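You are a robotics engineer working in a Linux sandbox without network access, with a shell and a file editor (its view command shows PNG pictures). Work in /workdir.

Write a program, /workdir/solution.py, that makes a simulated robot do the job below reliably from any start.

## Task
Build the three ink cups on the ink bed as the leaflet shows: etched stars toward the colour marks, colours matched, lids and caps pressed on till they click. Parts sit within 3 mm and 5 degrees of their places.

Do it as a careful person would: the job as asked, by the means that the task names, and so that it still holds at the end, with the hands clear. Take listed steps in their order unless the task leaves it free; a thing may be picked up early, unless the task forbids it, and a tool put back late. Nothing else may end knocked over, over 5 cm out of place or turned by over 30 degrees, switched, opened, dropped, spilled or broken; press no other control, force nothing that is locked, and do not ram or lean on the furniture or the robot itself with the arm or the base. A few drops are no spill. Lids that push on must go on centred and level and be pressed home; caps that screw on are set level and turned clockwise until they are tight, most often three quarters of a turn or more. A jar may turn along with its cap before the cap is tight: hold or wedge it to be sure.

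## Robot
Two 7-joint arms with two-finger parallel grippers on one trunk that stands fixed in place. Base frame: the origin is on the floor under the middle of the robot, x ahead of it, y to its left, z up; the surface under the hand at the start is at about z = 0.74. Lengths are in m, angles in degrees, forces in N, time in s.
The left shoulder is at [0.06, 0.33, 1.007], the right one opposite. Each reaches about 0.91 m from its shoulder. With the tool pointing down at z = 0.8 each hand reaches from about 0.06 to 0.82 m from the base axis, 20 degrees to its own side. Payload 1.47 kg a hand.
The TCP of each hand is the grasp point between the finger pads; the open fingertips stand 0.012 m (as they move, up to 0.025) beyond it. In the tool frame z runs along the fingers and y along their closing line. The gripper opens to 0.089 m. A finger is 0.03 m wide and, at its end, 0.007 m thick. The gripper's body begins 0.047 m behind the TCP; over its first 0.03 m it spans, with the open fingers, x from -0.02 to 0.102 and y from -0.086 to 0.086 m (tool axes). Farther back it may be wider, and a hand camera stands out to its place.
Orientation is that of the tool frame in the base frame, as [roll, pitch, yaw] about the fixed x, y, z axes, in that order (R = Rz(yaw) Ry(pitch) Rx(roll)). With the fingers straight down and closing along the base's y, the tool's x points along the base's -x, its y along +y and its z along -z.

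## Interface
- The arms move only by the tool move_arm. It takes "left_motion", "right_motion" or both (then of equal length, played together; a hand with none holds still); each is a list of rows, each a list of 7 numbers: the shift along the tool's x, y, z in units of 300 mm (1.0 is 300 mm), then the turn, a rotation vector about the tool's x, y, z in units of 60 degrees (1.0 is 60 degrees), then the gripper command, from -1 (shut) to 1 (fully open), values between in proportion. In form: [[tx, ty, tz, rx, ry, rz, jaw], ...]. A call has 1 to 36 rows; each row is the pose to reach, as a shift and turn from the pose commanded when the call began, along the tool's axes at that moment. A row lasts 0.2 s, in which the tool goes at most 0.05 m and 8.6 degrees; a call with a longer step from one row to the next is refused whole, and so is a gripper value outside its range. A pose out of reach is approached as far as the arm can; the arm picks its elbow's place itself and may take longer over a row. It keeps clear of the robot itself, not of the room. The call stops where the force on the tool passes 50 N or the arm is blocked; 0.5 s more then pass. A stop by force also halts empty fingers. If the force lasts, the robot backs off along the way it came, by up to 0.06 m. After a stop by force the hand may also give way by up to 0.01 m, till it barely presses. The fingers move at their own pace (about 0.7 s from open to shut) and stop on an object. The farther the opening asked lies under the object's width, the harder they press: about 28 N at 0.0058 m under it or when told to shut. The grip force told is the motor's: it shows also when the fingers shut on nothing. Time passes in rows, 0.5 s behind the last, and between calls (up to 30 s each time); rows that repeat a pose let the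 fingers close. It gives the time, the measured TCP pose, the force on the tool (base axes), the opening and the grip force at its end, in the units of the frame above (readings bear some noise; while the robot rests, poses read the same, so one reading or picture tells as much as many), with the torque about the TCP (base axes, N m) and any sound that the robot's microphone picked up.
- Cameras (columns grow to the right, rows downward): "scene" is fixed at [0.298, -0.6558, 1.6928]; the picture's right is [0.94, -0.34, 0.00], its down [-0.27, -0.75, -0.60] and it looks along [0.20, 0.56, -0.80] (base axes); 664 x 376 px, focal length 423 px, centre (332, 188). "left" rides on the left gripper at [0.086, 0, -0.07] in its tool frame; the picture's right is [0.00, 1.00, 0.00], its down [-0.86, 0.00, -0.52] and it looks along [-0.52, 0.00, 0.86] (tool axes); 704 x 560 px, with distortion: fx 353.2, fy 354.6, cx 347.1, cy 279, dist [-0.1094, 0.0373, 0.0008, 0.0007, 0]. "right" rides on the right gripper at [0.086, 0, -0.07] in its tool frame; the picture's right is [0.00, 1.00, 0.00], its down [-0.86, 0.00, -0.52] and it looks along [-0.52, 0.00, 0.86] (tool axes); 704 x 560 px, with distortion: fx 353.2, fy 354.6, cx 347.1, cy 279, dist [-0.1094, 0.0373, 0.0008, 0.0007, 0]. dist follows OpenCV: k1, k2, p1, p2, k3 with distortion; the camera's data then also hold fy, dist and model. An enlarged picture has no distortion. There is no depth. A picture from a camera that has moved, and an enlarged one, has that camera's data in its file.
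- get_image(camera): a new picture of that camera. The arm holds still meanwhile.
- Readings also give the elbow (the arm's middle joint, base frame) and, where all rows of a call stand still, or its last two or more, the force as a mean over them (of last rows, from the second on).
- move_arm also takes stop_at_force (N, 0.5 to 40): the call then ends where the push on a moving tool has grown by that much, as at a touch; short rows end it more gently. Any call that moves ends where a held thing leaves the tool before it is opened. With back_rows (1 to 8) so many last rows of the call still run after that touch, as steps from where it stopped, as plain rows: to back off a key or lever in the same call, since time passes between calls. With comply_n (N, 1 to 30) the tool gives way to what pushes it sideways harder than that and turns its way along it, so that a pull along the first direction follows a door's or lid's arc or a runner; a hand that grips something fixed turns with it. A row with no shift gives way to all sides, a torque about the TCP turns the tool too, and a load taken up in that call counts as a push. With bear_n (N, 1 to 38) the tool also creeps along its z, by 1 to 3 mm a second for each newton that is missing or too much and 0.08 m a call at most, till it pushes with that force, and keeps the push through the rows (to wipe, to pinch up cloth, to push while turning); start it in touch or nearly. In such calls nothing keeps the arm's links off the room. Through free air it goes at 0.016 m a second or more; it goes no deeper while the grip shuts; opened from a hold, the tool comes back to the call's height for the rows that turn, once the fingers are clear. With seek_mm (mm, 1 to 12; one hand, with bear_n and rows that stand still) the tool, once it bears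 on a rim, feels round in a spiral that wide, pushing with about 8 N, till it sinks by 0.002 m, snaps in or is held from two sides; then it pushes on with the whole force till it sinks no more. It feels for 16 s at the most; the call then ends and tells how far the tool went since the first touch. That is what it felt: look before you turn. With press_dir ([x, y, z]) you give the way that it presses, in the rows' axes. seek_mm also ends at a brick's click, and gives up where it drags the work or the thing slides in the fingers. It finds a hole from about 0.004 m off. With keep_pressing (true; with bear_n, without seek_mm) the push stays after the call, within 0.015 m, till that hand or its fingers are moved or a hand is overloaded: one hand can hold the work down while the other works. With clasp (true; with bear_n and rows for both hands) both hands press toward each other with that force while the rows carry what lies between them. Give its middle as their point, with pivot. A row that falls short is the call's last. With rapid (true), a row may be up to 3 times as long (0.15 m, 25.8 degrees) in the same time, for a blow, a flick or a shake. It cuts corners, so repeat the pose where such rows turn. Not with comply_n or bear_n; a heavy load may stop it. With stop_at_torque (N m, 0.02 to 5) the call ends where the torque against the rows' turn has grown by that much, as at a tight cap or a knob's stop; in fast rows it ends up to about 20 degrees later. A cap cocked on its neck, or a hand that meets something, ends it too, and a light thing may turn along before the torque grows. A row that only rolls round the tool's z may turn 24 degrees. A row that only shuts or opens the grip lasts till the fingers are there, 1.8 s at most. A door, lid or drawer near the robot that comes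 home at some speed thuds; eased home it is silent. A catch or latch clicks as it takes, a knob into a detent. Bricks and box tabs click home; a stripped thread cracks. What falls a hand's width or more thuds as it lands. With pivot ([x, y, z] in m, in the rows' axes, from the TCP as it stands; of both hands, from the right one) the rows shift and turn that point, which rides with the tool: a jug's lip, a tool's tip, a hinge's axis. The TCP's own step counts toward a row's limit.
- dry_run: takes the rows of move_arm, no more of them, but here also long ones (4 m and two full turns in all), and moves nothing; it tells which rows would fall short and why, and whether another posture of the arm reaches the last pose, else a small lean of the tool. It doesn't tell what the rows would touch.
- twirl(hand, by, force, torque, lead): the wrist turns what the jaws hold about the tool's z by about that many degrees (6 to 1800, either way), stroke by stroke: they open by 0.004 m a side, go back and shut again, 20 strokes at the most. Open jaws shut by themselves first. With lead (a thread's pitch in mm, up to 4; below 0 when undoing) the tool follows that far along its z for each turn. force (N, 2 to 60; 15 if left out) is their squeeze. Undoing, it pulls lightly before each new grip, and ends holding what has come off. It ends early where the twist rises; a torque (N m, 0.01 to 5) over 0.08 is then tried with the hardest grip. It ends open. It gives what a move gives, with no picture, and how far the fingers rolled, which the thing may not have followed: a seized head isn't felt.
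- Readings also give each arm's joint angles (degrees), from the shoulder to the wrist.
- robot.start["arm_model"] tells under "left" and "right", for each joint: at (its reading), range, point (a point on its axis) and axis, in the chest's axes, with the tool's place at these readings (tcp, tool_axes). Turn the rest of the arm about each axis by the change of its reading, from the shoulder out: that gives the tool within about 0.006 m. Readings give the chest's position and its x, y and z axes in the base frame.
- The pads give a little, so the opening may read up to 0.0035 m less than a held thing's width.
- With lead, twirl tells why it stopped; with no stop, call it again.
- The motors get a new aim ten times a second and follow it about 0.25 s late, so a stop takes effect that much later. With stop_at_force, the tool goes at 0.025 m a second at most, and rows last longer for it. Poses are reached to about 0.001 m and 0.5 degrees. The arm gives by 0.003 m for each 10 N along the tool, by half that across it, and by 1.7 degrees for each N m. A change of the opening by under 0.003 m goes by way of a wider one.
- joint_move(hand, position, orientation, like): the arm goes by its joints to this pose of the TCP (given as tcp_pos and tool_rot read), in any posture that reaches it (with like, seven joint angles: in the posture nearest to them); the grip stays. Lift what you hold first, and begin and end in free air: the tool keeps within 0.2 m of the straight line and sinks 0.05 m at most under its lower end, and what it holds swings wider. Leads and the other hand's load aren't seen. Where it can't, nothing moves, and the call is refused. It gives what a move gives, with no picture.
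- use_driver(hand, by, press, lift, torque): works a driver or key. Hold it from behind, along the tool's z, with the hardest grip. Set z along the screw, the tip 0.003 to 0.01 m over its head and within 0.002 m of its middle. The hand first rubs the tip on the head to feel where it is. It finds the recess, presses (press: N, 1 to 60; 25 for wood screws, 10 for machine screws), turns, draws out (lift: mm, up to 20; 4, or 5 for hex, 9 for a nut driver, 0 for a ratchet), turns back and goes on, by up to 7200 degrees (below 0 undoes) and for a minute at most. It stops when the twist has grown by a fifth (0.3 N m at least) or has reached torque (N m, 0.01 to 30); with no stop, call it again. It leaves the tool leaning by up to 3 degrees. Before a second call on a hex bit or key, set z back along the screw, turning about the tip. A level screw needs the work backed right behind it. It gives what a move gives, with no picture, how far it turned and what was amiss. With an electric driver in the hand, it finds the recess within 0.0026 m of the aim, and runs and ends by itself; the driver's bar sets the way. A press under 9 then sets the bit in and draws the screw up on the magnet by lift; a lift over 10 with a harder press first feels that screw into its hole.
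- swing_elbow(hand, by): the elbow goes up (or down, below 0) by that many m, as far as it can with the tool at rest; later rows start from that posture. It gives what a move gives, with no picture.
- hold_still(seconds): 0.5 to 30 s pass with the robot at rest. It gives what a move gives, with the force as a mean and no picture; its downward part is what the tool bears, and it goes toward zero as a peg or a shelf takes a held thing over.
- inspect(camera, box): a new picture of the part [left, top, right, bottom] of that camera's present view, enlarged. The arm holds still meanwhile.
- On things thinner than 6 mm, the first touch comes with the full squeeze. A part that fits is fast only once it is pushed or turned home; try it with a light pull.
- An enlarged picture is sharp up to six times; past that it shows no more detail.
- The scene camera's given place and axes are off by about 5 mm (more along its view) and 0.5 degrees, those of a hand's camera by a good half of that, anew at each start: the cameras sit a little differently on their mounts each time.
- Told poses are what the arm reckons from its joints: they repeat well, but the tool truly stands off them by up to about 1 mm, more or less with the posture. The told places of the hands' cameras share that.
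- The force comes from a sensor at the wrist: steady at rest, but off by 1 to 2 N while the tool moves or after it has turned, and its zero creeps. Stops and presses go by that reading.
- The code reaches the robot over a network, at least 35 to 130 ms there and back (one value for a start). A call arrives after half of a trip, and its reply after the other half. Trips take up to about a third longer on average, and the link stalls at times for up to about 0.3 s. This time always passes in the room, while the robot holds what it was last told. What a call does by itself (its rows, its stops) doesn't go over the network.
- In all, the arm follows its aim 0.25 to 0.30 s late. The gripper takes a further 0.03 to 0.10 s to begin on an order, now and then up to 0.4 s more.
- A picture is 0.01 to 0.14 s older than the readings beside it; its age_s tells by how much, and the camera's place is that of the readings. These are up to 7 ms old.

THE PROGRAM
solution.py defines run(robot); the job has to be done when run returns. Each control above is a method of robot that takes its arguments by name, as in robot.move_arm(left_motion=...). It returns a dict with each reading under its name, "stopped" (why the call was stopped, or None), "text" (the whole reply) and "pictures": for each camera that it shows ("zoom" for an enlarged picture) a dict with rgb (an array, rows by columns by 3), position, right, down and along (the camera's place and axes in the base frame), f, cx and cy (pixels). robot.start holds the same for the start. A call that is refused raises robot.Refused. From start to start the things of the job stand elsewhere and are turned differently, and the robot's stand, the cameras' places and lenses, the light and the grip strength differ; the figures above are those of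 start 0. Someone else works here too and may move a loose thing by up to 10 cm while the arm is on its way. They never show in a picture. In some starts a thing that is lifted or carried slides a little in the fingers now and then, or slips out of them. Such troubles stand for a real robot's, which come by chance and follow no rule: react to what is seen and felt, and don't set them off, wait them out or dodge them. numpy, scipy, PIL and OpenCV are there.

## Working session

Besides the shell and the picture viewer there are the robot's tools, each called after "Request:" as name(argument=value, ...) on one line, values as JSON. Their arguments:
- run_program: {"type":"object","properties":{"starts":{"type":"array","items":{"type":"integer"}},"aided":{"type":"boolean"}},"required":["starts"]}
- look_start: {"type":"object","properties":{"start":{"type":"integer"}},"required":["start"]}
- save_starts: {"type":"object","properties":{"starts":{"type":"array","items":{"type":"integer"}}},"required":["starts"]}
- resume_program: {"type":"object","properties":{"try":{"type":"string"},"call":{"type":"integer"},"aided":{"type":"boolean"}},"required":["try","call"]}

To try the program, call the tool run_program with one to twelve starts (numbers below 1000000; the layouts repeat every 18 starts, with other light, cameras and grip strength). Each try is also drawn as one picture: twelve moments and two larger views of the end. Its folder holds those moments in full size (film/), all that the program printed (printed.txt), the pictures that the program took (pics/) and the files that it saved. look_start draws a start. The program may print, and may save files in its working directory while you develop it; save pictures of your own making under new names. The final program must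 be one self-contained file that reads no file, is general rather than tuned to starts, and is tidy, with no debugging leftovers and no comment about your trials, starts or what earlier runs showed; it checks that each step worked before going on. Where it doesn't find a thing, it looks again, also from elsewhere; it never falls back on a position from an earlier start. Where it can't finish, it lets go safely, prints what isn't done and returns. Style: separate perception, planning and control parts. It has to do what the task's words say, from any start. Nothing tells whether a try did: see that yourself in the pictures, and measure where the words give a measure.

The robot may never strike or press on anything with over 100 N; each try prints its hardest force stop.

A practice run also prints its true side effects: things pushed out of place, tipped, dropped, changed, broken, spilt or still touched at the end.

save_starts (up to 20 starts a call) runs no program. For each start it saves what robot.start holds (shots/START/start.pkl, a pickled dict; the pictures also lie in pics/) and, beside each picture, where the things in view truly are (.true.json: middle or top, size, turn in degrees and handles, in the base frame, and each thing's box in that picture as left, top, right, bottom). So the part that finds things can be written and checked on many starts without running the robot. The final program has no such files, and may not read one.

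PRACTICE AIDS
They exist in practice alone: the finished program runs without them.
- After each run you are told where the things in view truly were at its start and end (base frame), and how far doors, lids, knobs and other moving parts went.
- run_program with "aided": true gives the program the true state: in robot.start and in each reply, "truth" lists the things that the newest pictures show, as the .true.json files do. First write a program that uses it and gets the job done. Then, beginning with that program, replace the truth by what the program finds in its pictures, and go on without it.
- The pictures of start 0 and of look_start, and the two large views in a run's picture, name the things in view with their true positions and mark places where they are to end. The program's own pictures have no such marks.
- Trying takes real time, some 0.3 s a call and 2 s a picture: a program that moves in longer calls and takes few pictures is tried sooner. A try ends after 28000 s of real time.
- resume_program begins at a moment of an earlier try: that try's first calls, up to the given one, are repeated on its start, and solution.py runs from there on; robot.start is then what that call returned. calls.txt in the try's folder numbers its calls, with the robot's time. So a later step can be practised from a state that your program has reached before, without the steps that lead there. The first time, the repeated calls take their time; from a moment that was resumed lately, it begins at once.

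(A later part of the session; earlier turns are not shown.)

```bash
cd /workdir && grep -v '^.\{15,22\}    [lr] [0-9]' runs/014_start4/log.txt | grep -v picture | cut -c1-200 | sed -n 5,200p
```

```text
  78.9   93s c46 STEP the plate of the right cup
  78.9   93s c46   take plate [386.8 150.4 739. ] right cost 1.3 pick [386.8 150.4 763.1  23.7  -0.    0. ] put [ 650.7 -187.4  779.1    0.    -0.    -0. ] 
  97.5  104s c48   seen plate [386.8 150.4 739. ] 0.96 0.0 [0.2 0.5]
 104.4  108s c52 PRINT the plate of the right cup: the part slipped out of the fingers
 113.4  118s c56   stock {'plate': 1} [('plate', [387.0, 152.0], 0.88)]
 113.4  118s c56   take plate [387.1 152.1 739. ] right cost 1.3 pick [387.1 152.1 763.1  23.9   0.   -0. ] put [ 650.7 -187.4  779.1    0.    -0.    -0. ] 
 122.7  125s c59   seen plate [387.1 152.1 739. ] 0.95 -0.1 [-0.2  0.3]
 131.7  134s c64   held plate True 0.88 [-1.9  0.1 -0.2  0.  -0.1  0. ]
 131.7  134s c64   seen bed [650.6 -99.4 755. ] 0.80 -0.0 [-0.  0.]
 131.7  134s c64   insert [ 652.8 -187.2  779.5    0.     0.1   -0. ]
 143.5  146s c67   INSERTED plate True off [-2.4 -1.6 -0.3 -0.1  1.4 -0.7] lean 0 dt 11.8
 145.8  150s c70   seen plate [ 650.6 -187.3  755. ] 0.89 0.1 [-0.2 -0.4]
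 145.8  150s c70 STEP the plate of the middle cup
 145.8  150s c70   take plate [604.4 379.4 739. ] left cost 2.0 pick [601.3 379.1 765.4   6.3  10.    0. ] put [647.4 -99.4 781.4   0.   10.   -0. ] 
 153.2  156s c73   seen plate [604.4 379.4 739. ] 0.89 0.1 [0.2 0.4]
 156.8  159s c75 PRINT the plate of the middle cup: the fingers met something over the plate
 156.8  159s c75   take plate [604.6 379.8 739. ] left cost 4.0 pick [601.5 379.4 765.4   6.3  10.    0. ] put [647.4 -99.4 781.4   0.   10.   -0. ] 
 159.6  162s c78   review plate [604.6 379.8 739. ] 0.04 0.3 [ 1.1 -1.3]
 159.6  163s c78   stock {'plate': 1} [('plate', [581.0, 333.0], 0.8)]
 159.6  163s c78   seen plate [581.1 332.8 739. ] 0.81 0.0 [ 0. -0.]
 159.6  163s c78 PRINT the plate of the middle cup: things have moved round the plate
 159.6  163s c78   take plate [581.1 332.8 739. ] left cost 2.5 pick [578.  332.4 765.4   7.   10.    0. ] put [647.4 -99.4 781.4   0.   10.   -0. ] 
 161.7  165s c80   seen plate [581.1 332.8 739. ] 0.88 0.0 [0.1 0.2]
 170.5  175s c85   held plate True 0.85 [-0.6  0.1  0.  -0.  -0.3  0. ]
 170.5  175s c85   seen bed [650.6 -99.4 755. ] 0.83 0.0 [-0.1  0.3]
 170.5  175s c85   insert [647.8 -98.9 781.8   0.1  10.3  -0. ]
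 181.1  186s c88   INSERTED plate True off [-0.2 -0.2  2.2 -0.7 -0.2  0.3] lean 10 dt 10.6
 184.1  190s c91   seen plate [650.6 -99.  755. ] 0.71 -0.5 [-1.3  0.1]
 184.1  190s c91 STEP the plate of the left cup
 184.1  190s c91   take plate [369.4 308.3 739. ] left cost 2.0 pick [369.4 308.3 763.1  11.1  -0.    0. ] put [650.5 -11.4 779.1   0.   -0.   -0. ] 
 188.3  194s c93   seen plate [369.4 308.3 739. ] 0.87 -0.2 [0.5 0.5]
 197.0  204s c98   held plate True 0.88 [-0.8  0.1 -0.6 -0.   0.   0.1]
 197.0  204s c98   seen bed [650.6 -99.4 755. ] 0.74 -0.1 [-0.1  0.2]
 197.0  204s c98   insert [651.  -11.1 778.2   0.   -0.    0. ]
 210.6  217s c101   INSERTED plate True off [-0.8  0.   0.2 -0.1  0.4 -0.7] lean -0 dt 13.6
 212.9  221s c104   seen plate [650.6 -11.2 755. ] 0.89 0.2 [-0.3  0.5]
 212.9  221s c104 STEP the frame
 212.9  221s c104   take frame [ 785.5 -165.9  739. ] right cost 2.3 pick [ 813.  -163.8  772.5   94.3   -0.   -18. ] put [706.9 -99.3 800.5  90.   -0.    0. ] 
 223.0  229s c107   seen frame [ 785.5 -165.9  739. ] 0.90 -0.0 [-0.1  0.1]
 230.0  237s c112   held frame True 0.81 [-1.2  0.2 -0.3  0.  -0.1 -0.1]
 230.0  237s c112   seen bed [650.6 -99.4 755. ] 0.24 -0.1 [3.6 0.2]
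 230.0  237s c112   insert [706.7 -98.3 800.8  90.    0.1  -0. ]
 251.7  260s c115   INSERTED frame True off [ 0.8 -0.4 -2.   3.  -0.7  0.2] lean 0 dt 21.7
 255.5  265s c119   seen frame [673.3 -99.3 766. ] 0.57 0.1 [ 0.1 -0.1]
 255.5  265s c119 STEP the ring of the right cup
 255.5  266s c119   take ring [594.4 124.  739. ] right cost 2.3 pick [594.4 124.  766.6  40.    0.    0. ] put [ 671.  -187.5  792.6   20.2   -0.     0. ] 
 259.2  269s c121   seen ring [594.4 124.  739. ] 0.77 0.0 [-0.1 -0.1]
 267.5  279s c126   held ring True 0.78 [-1.3  0.1 -0.1 -0.  -0.6 -0. ]
 267.5  279s c126   seen frame [673.4 -99.5 766. ] 0.59 0.0 [0.6 0.7]
 267.5  279s c126   insert [ 672.7 -186.3  792.8   20.2    0.6    0. ]
 281.5  302s c129   INSERTED ring True off [-0.6 -0.6  1.1  1.3 -1.4  0.8] lean 1 dt 14.0
 283.9  306s c132   seen ring [ 671.6 -186.7  765. ] 0.58 0.0 [-0.1  0.6]
 283.9  306s c132 STEP the ring of the middle cup
 283.9  307s c132   take ring [608.3 261.4 739. ] left cost 3.2 pick [605.  262.  768.9 -10.   10.    0. ] put [667.6 -98.3 794.9 -19.8  10.   -0. ] 
 292.2  314s c135   seen ring [608.3 261.4 739. ] 0.82 -0.0 [0.1 0.2]
 301.0  325s c140   held ring True 0.71 [ 0.1  0.  -0.  -0.  -0.4 -0. ]
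 301.0  325s c140   seen frame [673.4 -99.5 766. ] 0.50 -0.1 [1.  0.7]
 301.0  325s c140   insert [668.6 -97.6 795.  -19.8  10.4   0. ]
 313.6  343s c143   INSERTED ring True off [ 0.9 -1.7  0.9  1.2 -0.5 -0.6] lean 10 dt 12.6
 316.2  347s c146   seen ring [671.7 -98.8 765. ] 0.63 -0.0 [-0.3 -0.9]
 316.2  347s c146 STEP the ring of the left cup
 316.2  347s c146   take ring [842.5 286.5 739. ] left cost 4.7 pick [842.  286.5 770.4  -0.   20.    0. ] put [669.9 -11.4 796.4  -9.8  20.   -0. ] 
 320.1  351s c148   seen ring [842.5 286.5 739. ] 0.81 -0.0 [-0.1 -0.2]
 328.7  360s c153   held ring True 0.66 [ 0.3  0.1 -0.  -0.  -0.5 -0. ]
 328.7  360s c153   seen frame [673.4 -99.5 766. ] 0.58 -0.1 [ 0.6 -0.7]
 328.7  360s c153   insert [670.8 -12.  796.5  -9.8  20.5   0. ]
 349.3  392s c156   INSERTED ring True off [-1.4  1.6  0.4 -1.3  0.1 -0.4] lean 20 dt 20.6
 353.5  398s c160   seen ring [671.2 -12.1 765. ] 0.85 0.0 [-1.7  2. ]
 353.5  398s c160 STEP the barrel of the right cup
 353.5  398s c160   take yellow barrel [861.6 155.6 739. ] left cost 6.5 pick [859.6 155.9 788.  -10.   28.   -0. ] put [ 669.8 -184.8  820.   -39.8   28.    -0. ] 
 356.3  401s c162   seen yellow barrel [861.6 155.6 739. ] 0.72 0.0 [-0.3  0.4]
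 365.3  411s c167   held yellow barrel True 0.75 [ 0.7 -0.   0.1  0.  -0.1  0. ]
 365.3  411s c167   seen ring [ 671.4 -186.1  765. ] 0.71 0.0 [-1.4 -0.7]
 365.3  411s c167   insert [ 668.  -185.1  819.7  -39.8   28.1   -0. ]
 377.3  430s c170   INSERTED barrel True off [ 2.4 -0.6 -1.3  0.9  0.2  0.2] lean 28 dt 12.0
 379.8  433s c173   seen yellow barrel [ 670.1 -186.8  771. ] 0.72 0.0 [1.6 0.7]
 379.8  433s c173 STEP the barrel of the middle cup
 379.8  433s c173   take blue barrel [829.5 424.6 739. ] left cost 3.2 pick [829.  424.5 787.4  10.   20.    0. ] put [671.  -99.3 819.4 -39.9  20.   -0. ] 
 384.5  438s c175   seen blue barrel [829.5 424.6 739. ] 0.69 0.0 [0.  0.1]
 394.7  450s c180   held blue barrel True 0.69 [ 0.2  0.1  0.1 -0.  -0.3 -0. ]
 394.7  450s c180   seen ring [671.4 -99.7 765. ] 0.68 0.0 [-1.1  0.5]
 394.7  450s c180   insert [669.9 -98.7 819.4 -39.9  20.3   0. ]
 408.0  473s c183   INSERTED barrel True off [ 3.  -1.4  0.1  1.1  0.1 -0.5] lean 20 dt 13.3
 410.8  478s c186   seen blue barrel [670.3 -99.2 771. ] 0.67 -0.0 [ 2.9 -0.4]
 410.8  478s c186 STEP the barrel of the left cup
 410.8  478s c186   take red barrel [522.8 -52.9 739. ] right cost 0.3 pick [522.8 -52.9 783.6  30.    0.   -0. ] put [669.5 -10.1 815.6  30.1  -0.    0. ] 
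 419.9  486s c189   seen red barrel [522.8 -52.9 739. ] 0.75 0.0 [0.  0.4]
 428.4  496s c194   held red barrel True 0.82 [-1.   0.1 -0.2  0.  -0.2 -0. ]
 428.4  496s c194   seen ring [669.5 -10.1 765. ] 0.66 0.0 [ 0.3 -0.2]
 428.4  496s c194   insert [671.   -9.5 815.5  30.1   0.2  -0. ]
 436.1  510s c197   INSERTED barrel True off [-1.6 -2.7 -0.2  0.  -0.  -0.1] lean 0 dt 7.7
 438.6  514s c200   seen red barrel [669.8 -10.3 771. ] 0.81 -0.0 [-0.7 -1.2]
 438.6  514s c200 STEP the core of the left cup
 438.6  514s c200   take core [ 559.2 -226.8  739. ] right cost 3.2 pick [ 559.2 -226.8  806.4   10.     0.    -0. ] put [669.1 -11.4 840.4  30.1  -0.    0. ] 
 442.5  518s c202   seen core [ 559.2 -226.8  739. ] 0.65 -0.0 [-0.6 -0. ]
 450.2  525s c207   held core True 0.57 [-1.1  0.1 -1.2 -0.   0.1 -0. ]
 450.2  526s c207   seen red barrel [669.1 -11.4 771. ] 0.76 -0.0 [ 0. -0.]
 450.2  526s c207   insert [670.6 -10.5 839.4  30.1  -0.1   0. ]
 458.4  537s c210   INSERTED core True off [ 0.6 -0.9  0.6  0.  -0.   0.1] lean -0 dt 8.2
 460.8  540s c213   seen core [669.1 -11.4 773. ] 0.88 -0.0 [0.7 0.7]
 460.8  540s c213 STEP the core of the middle cup
 460.8  540s c213   take core [ 456.2 -341.5  739. ] right cost 3.1 pick [ 456.2 -341.5  806.4   -0.     0.     0. ] put [673.2 -99.5 840.4  20.1  -0.    0. ] 
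 464.8  544s c215   seen core [ 456.2 -341.5  739. ] 0.73 0.0 [-0.4 -0.3]
 472.7  553s c220   held core True 0.55 [-3.7  0.   3.  -0.   0.1 -0. ]
 472.7  553s c220   seen blue barrel [673.2 -99.5 771. ] 0.63 0.0 [-1.  -0.6]
 472.7  553s c220   insert [675.8 -98.8 843.1  20.1  -0.1   0. ]
 481.8  567s c223   INSERTED core True off [-0.9 -1.8 -2.3  0.  -0.3  0.3] lean -0 dt 9.1
 484.2  572s c226   seen core [ 672.2 -100.1  773. ] 0.65 0.0 [0.8 0.1]
 484.2  572s c226 STEP the core of the right cup
 484.2  572s c226   take core [ 429.9 -556.6  739. ] right cost 3.3 pick [ 429.9 -556.6  806.4  -30.    -0.     0. ] put [ 671.7 -186.1  840.4   10.2   -0.    -0. ] 
 488.5  576s c228   seen core [ 429.9 -556.6  739. ] 0.73 0.0 [-0.7  0.6]
 497.2  584s c233   held core True 0.56 [-2.9  0.   2.4 -0.  -0.3 -0. ]
 497.2  584s c233   seen yellow barrel [ 671.7 -186.1  771. ] 0.76 -0.0 [-0.6 -0.1]
 497.2  584s c233   insert [ 673.4 -185.8  842.4   10.2    0.3    0. ]
 510.2  606s c236   INSERTED core True off [-3.2 -1.9 -3.6  0.6 -0.5 -0.1] lean 0 dt 13.0
 512.6  611s c239   seen core [ 671.1 -186.2  773. ] 0.79 -0.0 [-0.3  0.2]
 512.6  611s c239 STEP the lid of the left cup
 512.6  611s c239   take red lid [ 552.1 -392.8  739. ] right cost 0.8 pick [ 552.1 -392.8  763.4  -10.     0.     0. ] put [669.1 -11.4 832.4  30.1  -0.    0. ] 
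 515.6  615s c241   seen red lid [ 552.1 -392.8  739. ] 0.65 0.0 [-0.5  0.3]
 525.2  628s c246   held red lid True 0.68 [-1.   0.  -1.  -0.  -0.3 -0. ]
 525.2  628s c246   seen red barrel [669.1 -11.4 771. ] 0.78 -0.0 [1.3 0.5]
 525.2  628s c246   insert [671.1 -10.5 831.7  30.1   0.3   0. ]
 533.4  643s c249   INSERTED lid True off [-0.9 -2.9  0.9  0.   0.6  0.1] lean 0 dt 8.2
 535.9  646s c252   seen red lid [670.4 -10.9 808. ] 0.69 0.0 [-0.1 -0.9]
 535.9  646s c252 STEP the lid of the middle cup
 535.9  646s c252   take blue lid [ 478.2 -137.7  739. ] right cost 0.3 pick [ 478.2 -137.7  763.4   20.     0.     0. ] put [673.2 -99.5 832.4  30.1  -0.    0. ] 
 538.9  650s c254   seen blue lid [ 478.2 -137.7  739. ] 0.67 0.0 [-0.4 -0.1]
 547.4  660s c259   held blue lid True 0.68 [-1.1  0.1 -0.9  0.  -0.2 -0. ]
 547.4  660s c259   seen blue barrel [673.2 -99.5 771. ] 0.66 0.0 [-0.4 -0.7]
 547.4  660s c259   insert [674.  -99.5 830.9  30.1   0.1  -0. ]
 558.4  681s c262   INSERTED lid True off [ 1.1 -2.3  1.8  0.   0.6  1.3] lean 0 dt 11.0
 560.8  685s c265   seen blue lid [ 672.8 -100.3  808. ] 0.50 -0.0 [ 2.1 -0.5]
 560.8  685s c265 STEP the lid of the right cup
 560.8  685s c265   take yellow lid [ 727.4 -470.2  739. ] right cost 0.5 pick [ 727.4 -470.2  763.4  -10.    -0.     0. ] put [ 671.7 -186.1  832.4   30.2   -0.     0. ] 
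 564.5  689s c267   seen yellow lid [ 727.4 -470.2  739. ] 0.67 -0.0 [-0.7  0.3]
 573.8  699s c272   held yellow lid True 0.70 [-0.6  0.1 -1.2  0.  -0.4 -0. ]
 573.8  699s c272   seen yellow barrel [ 671.7 -186.1  771. ] 0.77 -0.0 [-0.2 -0.4]
 573.8  699s c272   insert [ 672.1 -186.1  831.6   30.2    0.4   -0. ]
 582.8  717s c275   INSERTED lid True off [-0.4 -1.2 -0.1  0.7  1.1 -0.4] lean 0 dt 9.0
 585.1  721s c278   seen yellow lid [ 671.5 -186.5  808. ] 0.63 -0.0 [-0.   0.1]
 585.1  721s c278 STEP the cap of the left cup
 585.1  722s c278   take cap [ 753.  -372.2  739. ] right cost 2.3 pick [ 749.3 -372.2  768.7    0.    10.    -0. ] put [667.  -13.7 861.7  30.1  10.    0. ] 
 588.3  725s c280   seen cap [ 753.  -372.2  739. ] 0.81 0.0 [-0.2  0.1]
 596.9  733s c285   held cap True 0.78 [-1.7  0.  -1.2 -0.   0.1 -0. ]
 596.9  733s c285   seen red lid [670.2 -11.9 808. ] 0.82 -0.0 [0.1 0.3]
 596.9  733s c285   insert [668.4 -12.7 860.8  30.1   9.9   0. ]
 605.8  750s c288   INSERTED cap True off [-1.8 -2.3 -0.2  0.   0.5  0.1] lean 10 dt 8.9
 608.2  753s c291   seen cap [670.3 -11.6 832. ] 0.74 -0.0 [-0.7 -0.8]
 608.2  753s c291 STEP the cap of the middle cup
 608.2  753s c291   take cap [ 486.  -480.8  739. ] right cost 1.8 pick [ 486.  -480.8  766.5  -20.     0.     0. ] put [ 674.9 -100.7  859.5   20.1   -0.     0. ] 
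 612.8  757s c293   seen cap [ 486.  -480.8  739. ] 0.79 0.0 [-0.1  0.2]
 622.5  767s c298   held cap True 0.70 [-0.8  0.  -0.8 -0.  -0.1 -0. ]
 622.5  767s c298   seen blue lid [ 674.9 -100.7  808. ] 0.54 0.0 [-0.1  0.2]
 622.5  767s c298   insert [ 675.7 -100.2  858.5   20.1    0.1    0. ]
 626.1  773s c300   INSERTED cap True off [ 0.5 -0.7  2.6 -0.1 -0.1  0.1] lean 0 dt 3.6
 628.5  777s c303   seen cap [ 674.8 -100.5  832. ] 0.76 -0.0 [0.3 0.4]
 628.5  777s c303 STEP the cap of the right cup
 628.5  777s c303   take cap [ 569.9 -568.5  739. ] right cost 1.8 pick [ 569.9 -568.5  766.5  -30.    -0.     0. ] put [ 671.5 -186.4  859.5   10.2   -0.    -0. ] 
 633.1  781s c305   seen cap [ 569.9 -568.5  739. ] 0.79 0.0 [-0.6  0.5]
 642.0  790s c310   held cap True 0.74 [-0.4  0.  -0.6 -0.   0.1 -0. ]
 642.0  790s c310   seen yellow lid [ 671.5 -186.4  808. ] 0.70 -0.0 [-0.4  0. ]
 642.0  790s c310   insert [ 671.6 -186.3  859.1   10.2   -0.1    0. ]
 645.4  795s c312   INSERTED cap True off [ 0.  -1.   5.1  0.2 -0.   0.1] lean -0 dt 3.4
 648.5  799s c315   seen cap [ 671.1 -186.4  832. ] 0.89 -0.0 [-0.1 -0.3]
 652.1  801s c316 PRINT All three ink cups are built.
 652.1  801s c316 END
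```

View /workdir/runs/014_start4/film.png

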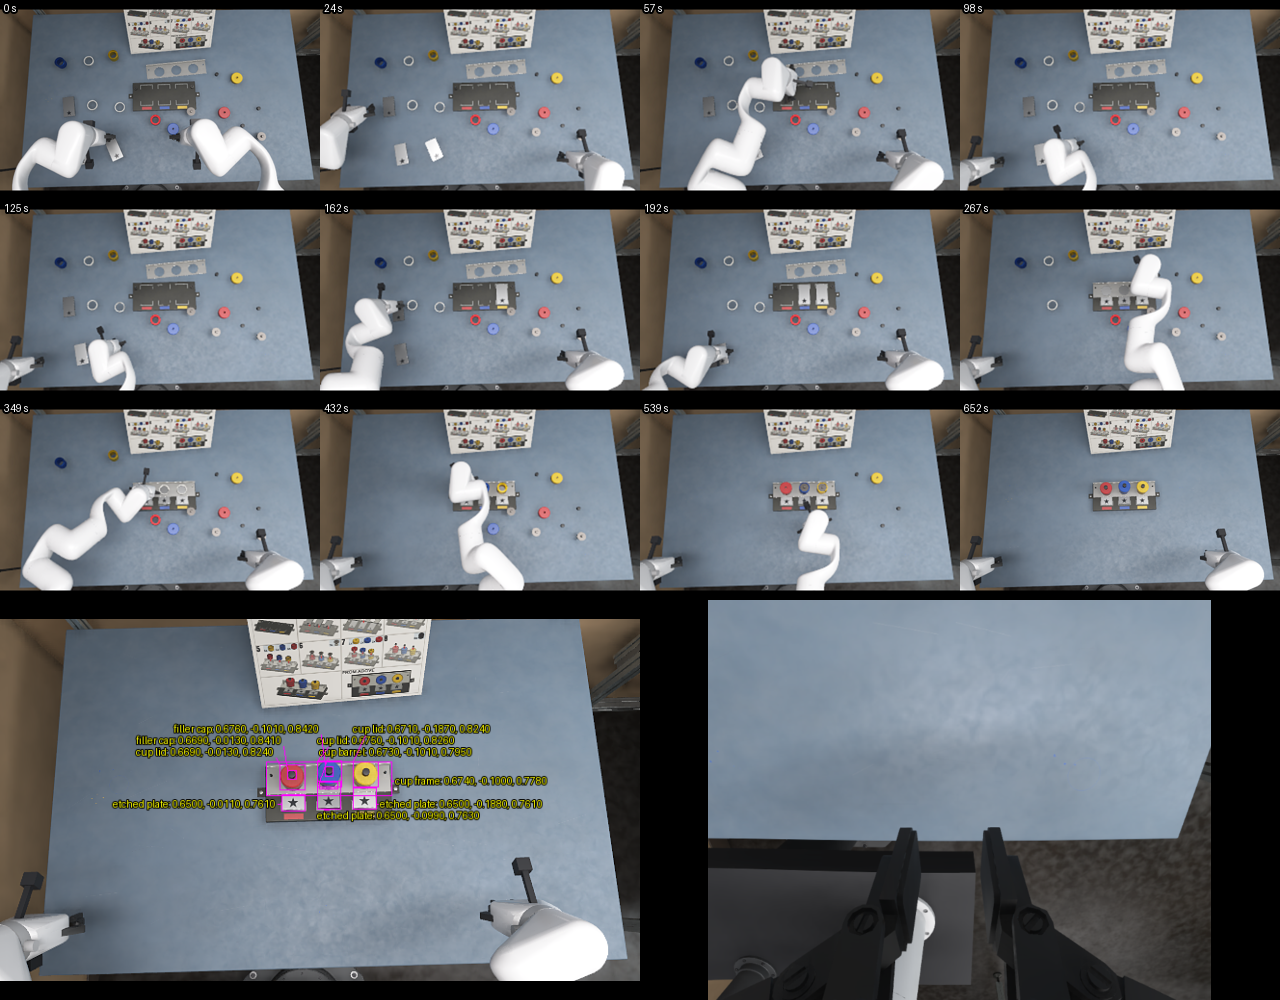

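```bash
cd /workdir && cat > dev/lg.sh <<'EOF'
#!/bin/bash
# lg.sh rundir from to : log lines between call numbers, short
awk -v a=$2 -v b=$3 '{c=substr($3,2)+0; if (c>=a && c<=b) print}' /workdir/runs/$1/log.txt | sed -E 's/^ *([0-9.]+) +[0-9]+s /\1 /; s/ +/ /g; s/q \[[^]]*\] //; s/; the commanded pose is now the measured one//' | cut -c1-${4:-330}
EOF
chmod +x dev/lg.sh; dev/lg.sh 014_start4 49 53; dev/lg.sh 014_start4 65 68;  dev/lg.sh 014_start4 74 76; dev/lg.sh 014_start4 86 90 500; dev/lg.sh 014_start4 113 117 500; dev/lg.sh 014_start4 286 289;  dev/lg.sh 014_start4 299 301 500; dev/lg.sh 014_start4 311 314 500; ls -la --time-style=full-iso runs/014_start*/log.txt runs/014_start*/p001.pkl
```

```text
99.5 c49 r 6 [387.1 150.8 782.6 23.7 -0. 0.1] dev [ 0.1 -0.1 0. ] w68.0 F [-0.3 -0.1 0.9] e1161 dt2.0 
100.9 c50 r 4 {'stop_at_force': 5.0} [386.8 150.6 763.4 23.8 -0. 0.1] dev [-0.2 -0.3 0.3] w68.0 F [-0.1 0.2 0. ] e1152 dt1.4 
102.4 c51 r 1 [387. 150.4 763.7 23.7 0.1 0. ] dev [ 0. -0.5 0.6] w56.0 F [-0.8 -0.3 0.8] e1152 dt1.5 
104.4 c52 r 16 [426.3 101.1 865. 20.2 0.4 0. ] dev [-224.7 288.8 0.9] w0.0 F [ 2.9 -2.9 0.2] e1197 dt2.0 STOP ['stopped in row 7 (right hand): the held thing left the tool']
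104.4 c52 PRINT the plate of the right cup: the part slipped out of the fingers
109.0 c53 r 20 [ 352. -425.7 999.2 0.8 9.6 0.3] dev [ 1.9 3.4 -0.8] w0.0 F [ 0.2 0. -0.2] e1252 dt4.6 
133.7 c65 r 6 [ 653.2 -187.1 791.3 -0. 0.2 -0.2] dev [ 0.3 0.1 -0.1] w56.0 F [ 0.2 0.1 -4.5] e1135 dt2.0 
135.0 c66 r 3 {'stop_at_force': 4.0} [ 653.1 -187.2 783.5 -0. 0.1 -0.2] dev [0.2 0. 7.1] w56.0 F [ 0.1 0.1 -3.7] e1131 dt1.3 STOP 
143.5 c67 r 3 {'bear_n': 8, 'seek_mm': 4} [ 650.4 -188.8 779.2 -0. 1.5 -0.7] dev [-2.5 -1.6 -4.3] w56.0 F [ 0.8 0.2 -0.2] e1131 dt8.5 STOP ['the right tool went since the first touch: [-0.0029, -0.0016, -0.0044]', 'stopped in row 3 (right hand): it sank and bears again, or is held from two sides']
143.5 c67 INSERTED plate True off [-2.4 -1.6 -0.3 -0.1 1.4 -0.7] lean 0 dt 11.8
144.5 c68 r 1 [ 650.3 -188.8 779.2 -0. 1.5 -0.8] dev [-0.1 0. 0. ] w67.6 F [ 0.2 0. -0.2] e1131 dt1.0 
155.2 c74 l 6 [601.3 379.4 784.7 6.4 10. 0.1] dev [-0.2 -0.1 -0.2] w68.0 F [-0.3 0.6 0.6] e1234 dt2.0 
156.8 c75 l 4 {'stop_at_force': 5.0} [602.1 378.4 770.5 6.4 10. 0. ] dev [ 0.6 -1.1 5.1] w68.0 F [-0.7 0.4 1.1] e1227 dt1.6 STOP 
156.8 c75 PRINT the plate of the middle cup: the fingers met something over the plate
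156.8 c75 take plate [604.6 379.8 739. ] left cost 4.0 pick [601.5 379.4 765.4 6.3 10. 0. ] put [647.4 -99.4 781.4 0. 10. -0. ] 
158.2 c76 l 4 [601.8 378.3 855.3 6.4 10. 0.1] dev [-0.3 -0.1 -0.2] w68.0 F [ 0.1 0.1 -0.3] e1260 dt1.4 
172.6 c86 l 6 [647.9 -99.7 794.5 -0.1 10.4 -0.1] dev [ 0.1 -0.7 0.7] w56.0 F [ 0.2 -0.1 -4.4] e1095 dt2.1 
173.9 c87 l 4 {'stop_at_force': 4.0} [647.7 -98.9 785.9 -0.1 10.4 0. ] dev [-0.1 0.1 7.1] w56.0 F [-0.2 -0.2 -1.3] e1091 dt1.3 STOP 
181.1 c88 l 3 {'bear_n': 8, 'seek_mm': 4} [647.6 -99.2 784. -0.6 10.1 0.3] dev [-0.2 -0.1 -1.9] w56.0 F [ 2.2 -1.2 -0.6] e1088 dt7.2 STOP ['the left tool went since the first touch: [-0.0003, -0.0004, -0.0016]', 'stopped in row 3 (left hand): it sank and bears again, or is held from two sides']
181.1 c88 INSERTED plate True off [-0.2 -0.2 2.2 -0.7 -0.2 0.3] lean 10 dt 10.6
182.5 c89 l 1 [647.5 -99.1 783.9 -0.6 10.1 0.3] dev [-0.1 0.1 -0.1] w67.6 F [0. 0. 0.] e1088 dt1.4 
184.1 c90 l 4 [647.5 -98.5 869.5 -0.6 10.2 0.3] dev [0. 0.6 0.6] w67.6 F [0. 0.2 0.1] e1116 dt1.6 
232.0 c113 r 6 [706.5 -98. 823.2 89.8 -0.1 0.1] dev [-0.2 0.3 -0.5] w4.8 F [-0.1 0. -1.7] e1115 dt2.0 
233.5 c114 r 6 {'stop_at_force': 4.0} [707.4 -98.7 813.7 89.8 -0. 0.1] dev [ 0.7 -0.4 16. ] w4.8 F [-0.1 -0.4 -1.9] e1111 dt1.5 STOP 
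251.7 c115 r 3 {'bear_n': 8, 'seek_mm': 4} [707.5 -98.7 798.8 93. -0.6 0.2] dev [ 0.9 -0.5 -15. ] w6.8 F [ 0.4 -2.3 7.4] e1101 dt18.2 ['the right tool went since the first touch: [0.0, 0.0005, -0.0014]']
251.7 c115 INSERTED frame True off [ 0.8 -0.4 -2. 3. -0.7 0.2] lean 0 dt 21.7
253.1 c116 r 1 [707.5 -98.5 798.3 93. -0.7 0.3] dev [ 0. 0.2 -0.5] w16.8 F [0. 0.2 0.2] e1100 dt1.4 
254.5 c117 r 4 [706.6 -96.3 877.2 94.4 -0.6 0.7] dev [-1. 2.1 -6.1] w16.8 F [ 0. 0.1 -0.1] e1120 dt1.4 
598.8 c286 r 6 [667.8 -13.1 875.8 30.1 10. 0.2] dev [-0.6 -0.3 0.9] w18.0 F [ 0.1 0.1 -0.3] e1137 dt1.9 
600.1 c287 r 4 {'stop_at_force': 4.0} [669. -12.9 867.1 30.1 10. 0.2] dev [ 0.6 -0.1 9.2] w18.0 F [-0.2 -0.1 0.7] e1133 dt1.3 STOP 
605.8 c288 r 3 {'bear_n': 6, 'seek_mm': 4} [666.6 -15.1 860.6 30.1 10.4 0.1] dev [-1.6 -2.3 -6.4] w18.0 F [-0.1 -0.4 0.8] e1134 dt5.7 STOP ['the right tool went since the first touch: [-0.0025, -0.0023, -0.0063]', 'heard: snap', 'stopped in row 3 (right hand): it sank and bears again, or is held from two sides']
605.8 c288 INSERTED cap True off [-1.8 -2.3 -0.2 0. 0.5 0.1] lean 10 dt 8.9
606.8 c289 r 1 [666.6 -15. 860.5 30.1 10.4 0.2] dev [ 0. 0.1 -0.1] w30.8 F [-0.3 -0.1 0. ] e1134 dt1.0 
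624.5 c299 r 6 [ 676.2 -100.3 872. 20. 0. 0. ] dev [ 0.4 -0.1 -0.4] w18.0 F [-0.4 0.1 -0.2] e1133 dt2.0 
626.1 c300 r 4 {'stop_at_force': 4.0} [ 676.3 -100.9 861. 20. -0. 0.1] dev [ 0.5 -0.7 5.6] w18.0 F [-0.6 -0.7 0.1] e1129 dt1.6 STOP ['heard: snap']
626.1 c300 INSERTED cap True off [ 0.5 -0.7 2.6 -0.1 -0.1 0.1] lean 0 dt 3.6
627.1 c301 r 1 [ 676.4 -100.6 861.1 20. -0. 0.1] dev [ 0.6 -0.4 0.1] w30.8 F [ 0.4 -0.2 0.2] e1129 dt1.0 
644.0 c311 r 6 [ 671.2 -186.2 873.3 10.4 0. 0.1] dev [-0.4 0.1 0.3] w18.0 F [0. 0.1 0.1] e1151 dt2.0 
645.4 c312 r 4 {'stop_at_force': 4.0} [ 671.6 -187.3 864.1 10.4 -0.1 0.1] dev [ 0. -1. 8.1] w18.0 F [-0.1 -0.5 -3.1] e1147 dt1.4 STOP ['heard: snap']
645.4 c312 INSERTED cap True off [ 0. -1. 5.1 0.2 -0. 0.1] lean -0 dt 3.4
646.4 c313 r 1 [ 671.9 -186.3 865.5 10.4 -0.1 0.1] dev [ 0.4 -0. 1.4] w29.6 F [ 0. -0.2 0. ] e1147 dt1.0 
648.5 c314 r 4 [ 672.4 -186.4 951.9 10.4 -0.1 0.1] dev [ 0.5 -0.1 1.4] w29.6 F [ 0. -0.2 -0.1] e1170 dt2.1 
-rw-r--r-- 1 agent agent  60709 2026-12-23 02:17:47.574886217 +0000 runs/014_start4/log.txt
-rw-r--r-- 1 agent agent 547750 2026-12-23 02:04:34.769692443 +0000 runs/014_start4/p001.pkl
-rw-r--r-- 1 agent agent  47486 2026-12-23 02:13:22.590876532 +0000 runs/014_start6/log.txt
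-rw-r--r-- 1 agent agent 559381 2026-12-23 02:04:33.545530056 +0000 runs/014_start6/p001.pkl
```

```bash
cd /workdir && dev/lg.sh 014_start6 58 100 300
```

```text
122.9 c58 picture 22
122.9 c58 seen plate [390.2 418.2 739.3] 0.85 0.0 [-0.2 0.6]
124.8 c59 l 6 [390.5 419.1 782.5 84. 0. 0.1] dev [ 0.5 0.3 -0.4] w67.9 F [0. 0. 0.4] e1300 dt1.9 
126.2 c60 l 4 {'stop_at_force': 5.0} [390.1 418.7 763.3 84. 0. 0.1] dev [ 0.1 -0.1 -0.1] w67.9 F [ 0.5 0. -0.5] e1295 dt1.4 
127.7 c61 l 1 [390.1 418.6 763.2 84. 0. 0.1] dev [ 0.1 -0.2 -0.2] w56.1 F [-0.1 -0.8 2.2] e1295 dt1.5 
132.2 c62 l 18 [649.9 -0.9 863.3 0.1 -0.1 -0.1] dev [-0.3 -0.7 -1.1] w56.1 F [ 0.6 -0.2 -4.2] e1149 dt4.5 
132.2 c63 picture 23
132.2 c63 held plate True 0.84 [-0.4 0.1 0.6 0. -0. 0. ]
132.2 c63 seen bed [650.1 -0.2 755.3] 0.56 0.0 [0.9 0.4]
132.2 c63 insert [651.2 0.3 779.8 0. 0. -0. ]
135.1 c64 l 6 [650.9 0.9 792.6 -0.3 0.2 0.1] dev [-0.3 0.6 0.8] w0.0 F [ 0.4 -0.1 0.5] e1128 dt2.9 STOP ['stopped in row 6 (left hand): the held thing left the tool']
135.1 c64 PRINT the plate of the middle cup: the part slipped out of the fingers
136.4 c65 l 4 [651.5 1. 877.4 -0.3 0.3 0. ] dev [ 0.6 0.1 -0.2] w0.0 F [0.3 0.2 0.1] e1152 dt1.3 
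139.2 c66 l 11 [636.8 8.9 937.6 -29. 24.9 0.1] dev [ 0.1 0. -0.2] w88.7 F [ 0.3 0.2 -0.8] e1251 dt2.8 
139.2 c67 picture 24
139.2 c67 stock {'plate': 1} []
142.8 c68 l 11 [638.5 -10. 938.1 40.8 25. 0.2] dev [-0. -0.2 0.3] w88.7 F [ 0.4 0.3 -0.4] e1169 dt3.6 
142.8 c69 picture 25
142.8 c69 stock {'plate': 1} []
148.4 c70 l 21 [653.6 16.7 937.2 -99.3 25.1 0.2] dev [ 0.1 -0.3 -0.6] w88.7 F [ 0.6 -0.4 -0.4] e1196 dt5.6 
148.4 c71 picture 26
148.4 c71 stock {'plate': 1} []
148.4 c71 take plate [579.6 304.8 739.3] left cost 1.8 pick [579.6 304.8 763.4 -5.4 0. 0. ] put [ 650.1 -0.2 779.4 -180.1 0. -0. ] 
154.1 c72 l 20 [578.5 305. 847.1 -5.3 0.1 -0.2] dev [-1. 0.2 -1.3] w67.9 F [ 0.3 0.3 -0.2] e1240 dt5.7 
154.1 c73 picture 27
154.1 c73 seen plate [579.6 304.8 739.3] 0.73 -0.2 [-0.1 0.9]
156.0 c74 l 6 [579.6 305.5 782.9 -5.4 0.1 -0.2] dev [ 0.2 -0.1 -0. ] w67.9 F [ 0.3 -0.2 -0.2] e1214 dt1.9 
157.4 c75 l 4 {'stop_at_force': 5.0} [579.2 305.2 764.4 -5.4 -0.2 0.1] dev [-0.2 -0.4 1. ] w67.9 F [-0.1 0. 0. ] e1206 dt1.4 
158.9 c76 l 1 [579.3 306. 763.6 -5.3 -0.2 0.2] dev [-0.1 0.4 0.2] w56.1 F [0.2 0.1 0.4] e1205 dt1.5 
165.1 c77 l 27 [ 649.7 -0.4 864.1 -180.1 0.2 -0.2] dev [-0.4 -0.2 -0.3] w56.1 F [ 0. -0.4 -4.4] e1158 dt6.2 
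165.1 c78 picture 28
165.1 c78 held plate True 0.87 [-0.5 0.1 0.5 -0. 0.2 -0. ]
165.1 c78 seen bed [650.1 -0.2 755.3] 0.63 0.1 [0.2 0.7]
165.1 c78 insert [ 649.9 0.5 780.1 -180. -0.2 0. ]
167.1 c79 l 6 [ 649.7 0.5 792.6 -180.1 0. -0.1] dev [-0.2 0. 0.5] w56.1 F [-0.5 -0.2 -3.5] e1138 dt2.0 
168.1 c80 l 4 {'stop_at_force': 4.0} [ 650. 0.4 792.5 -180. 0. -0.2] dev [ 0.1 -0.1 15.4] w56.1 F [-0.7 0.4 -2.3] e1138 dt1.0 STOP 
168.1 c80 INSERTED plate False off [ 0.1 -0. 12.4 0. 0.2 -0.2] lean -0 dt 3.0
169.7 c81 l 5 [ 649.7 0.3 864.7 -180.1 -0.2 0. ] dev [-0.2 -0.2 -0.4] w56.1 F [-0.6 0.4 -4.1] e1160 dt1.6 
169.7 c82 picture 29
169.7 c82 held plate True 0.77 [-0.7 -0. -0.2 -0. -1.5 0.1]
169.7 c82 seen bed [650.1 -0.2 755.3] 0.59 0.1 [-0.5 0.7]
169.7 c82 insert [ 648.9 0.4 779.9 -179.9 1.3 0. ]
171.7 c83 l 6 [ 648.9 0.6 792.2 -180. 1.1 0. ] dev [0. 0.2 0.3] w56.1 F [ 0.2 0.6 -2.6] e1135 dt2.0 
172.7 c84 l 4 {'stop_at_force': 4.0} [ 648.7 0.2 792.2 -180.1 1.1 0. ] dev [-0.2 -0.2 15.3] w56.1 F [ 0.2 -0.4 -2.6] e1135 dt1.0 STOP 
172.7 c84 INSERTED plate False off [-0.2 -0.2 12.3 -0.2 -0.2 -0. ] lean 1 dt 3.0
174.3 c85 l 5 [ 650. 0.4 865.1 -180. 1. -0. ] dev [-0.2 -0. 0.2] w56.1 F [ 0.3 -0.1 -4.2] e1154 dt1.6 
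174.3 c86 picture 30
174.3 c86 held plate True 0.85 [ 0.8 -0. -0.6 0. 0.1 -0.1]
174.3 c86 seen bed [650.1 -0.2 755.3] 0.57 0.1 [-0.3 0.2]
174.3 c86 insert [ 649.9 -0.1 779.2 -180.1 1.2 -0. ]
176.3 c87 l 6 [ 650.5 -0.5 791.7 -180.1 1. 0. ] dev [ 0.6 -0.4 0.5] w56.1 F [ 0.3 0.1 -3.1] e1133 dt2.0 
177.3 c88 l 4 {'stop_at_force': 4.0} [ 650.5 -0.3 791.7 -180.1 1. 0. ] dev [ 0.6 -0.2 15.5] w56.1 F [-0.8 0. -1.9] e1132 dt1.0 STOP 
177.3 c88 INSERTED plate False off [ 0.6 -0.2 12.5 -0. -0.2 0. ] lean 1 dt 3.0
178.9 c89 l 5 [ 651.6 -0.1 863.7 -180. 1.4 -0.1] dev [ 0.5 -0. -0.5] w56.1 F [-0.5 0.2 -4.8] e1150 dt1.6 
178.9 c90 picture 31
178.9 c90 held plate True 0.85 [ 0.1 0. -0.6 0. 0.1 -0. ]
178.9 c90 seen bed [650.1 -0.2 755.3] 0.59 0.0 [-0.3 0.6]
178.9 c90 insert [ 649.9 0.3 778.6 -180.1 1.1 -0.1]
180.8 c91 l 6 [ 649.3 -0.2 790.7 -180.1 1.3 -0.1] dev [-0.6 -0.5 0.1] w56.1 F [-0.2 -0.5 -3.1] e1132 dt1.9 
181.9 c92 l 4 {'stop_at_force': 4.0} [ 649.6 0. 790.7 -180. 1.4 -0.1] dev [-0.3 -0.3 15.1] w56.1 F [-0.5 1. -2.2] e1131 dt1.1 STOP 
181.9 c92 INSERTED plate False off [-0.3 -0.3 12.1 0.1 0.3 -0. ] lean 1 dt 3.0
181.9 c92 PRINT the plate of the middle cup: the plate did not go home
185.9 c93 l 15 [519.6 -78.6 847.5 -90.3 1.1 0.1] dev [-0.5 0.4 -0.1] w56.1 F [ 0.2 0.2 -3.8] e1199 dt4.0 
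185.9 c94 picture 32
185.9 c94 held plate True 0.75 [ 0.2 -0. -0.8 0. -0.4 0. ]
188.4 c95 l 6 [520.4 -79.5 776.1 -89.7 1.6 -0.3] dev [0.3 0.4 0.3] w0.0 F [0. 0.5 0. ] e1172 dt2.5 STOP ['stopped in row 6 (left hand): the held thing left the tool']
188.4 c95 PRINT the plate of the middle cup: the part slipped out of the fingers
189.8 c96 l 4 [520. -79.5 861.2 -89.7 1.6 -0.3] dev [-0.4 0. 0.1] w0.0 F [-0.5 0.2 0.5] e1202 dt1.4 
193.4 c97 l 15 [637.3 9.3 937.2 -29. 24.9 -0.2] dev [ 0.6 0.4 -0.6] w88.7 F [0.1 0.5 0.4] e1229 dt3.6 
193.4 c98 picture 33
193.4 c98 stock {'plate': 2} []
196.8 c99 l 11 [638. -10.4 936.8 40.7 25.1 0.1] dev [-0.5 -0.6 -1. ] w88.7 F [-0.3 0.4 0.2] e1130 dt3.4 
196.8 c100 picture 34
196.8 c100 stock {'plate': 2} [('plate', [522.0, -80.0], 0.9)]
```

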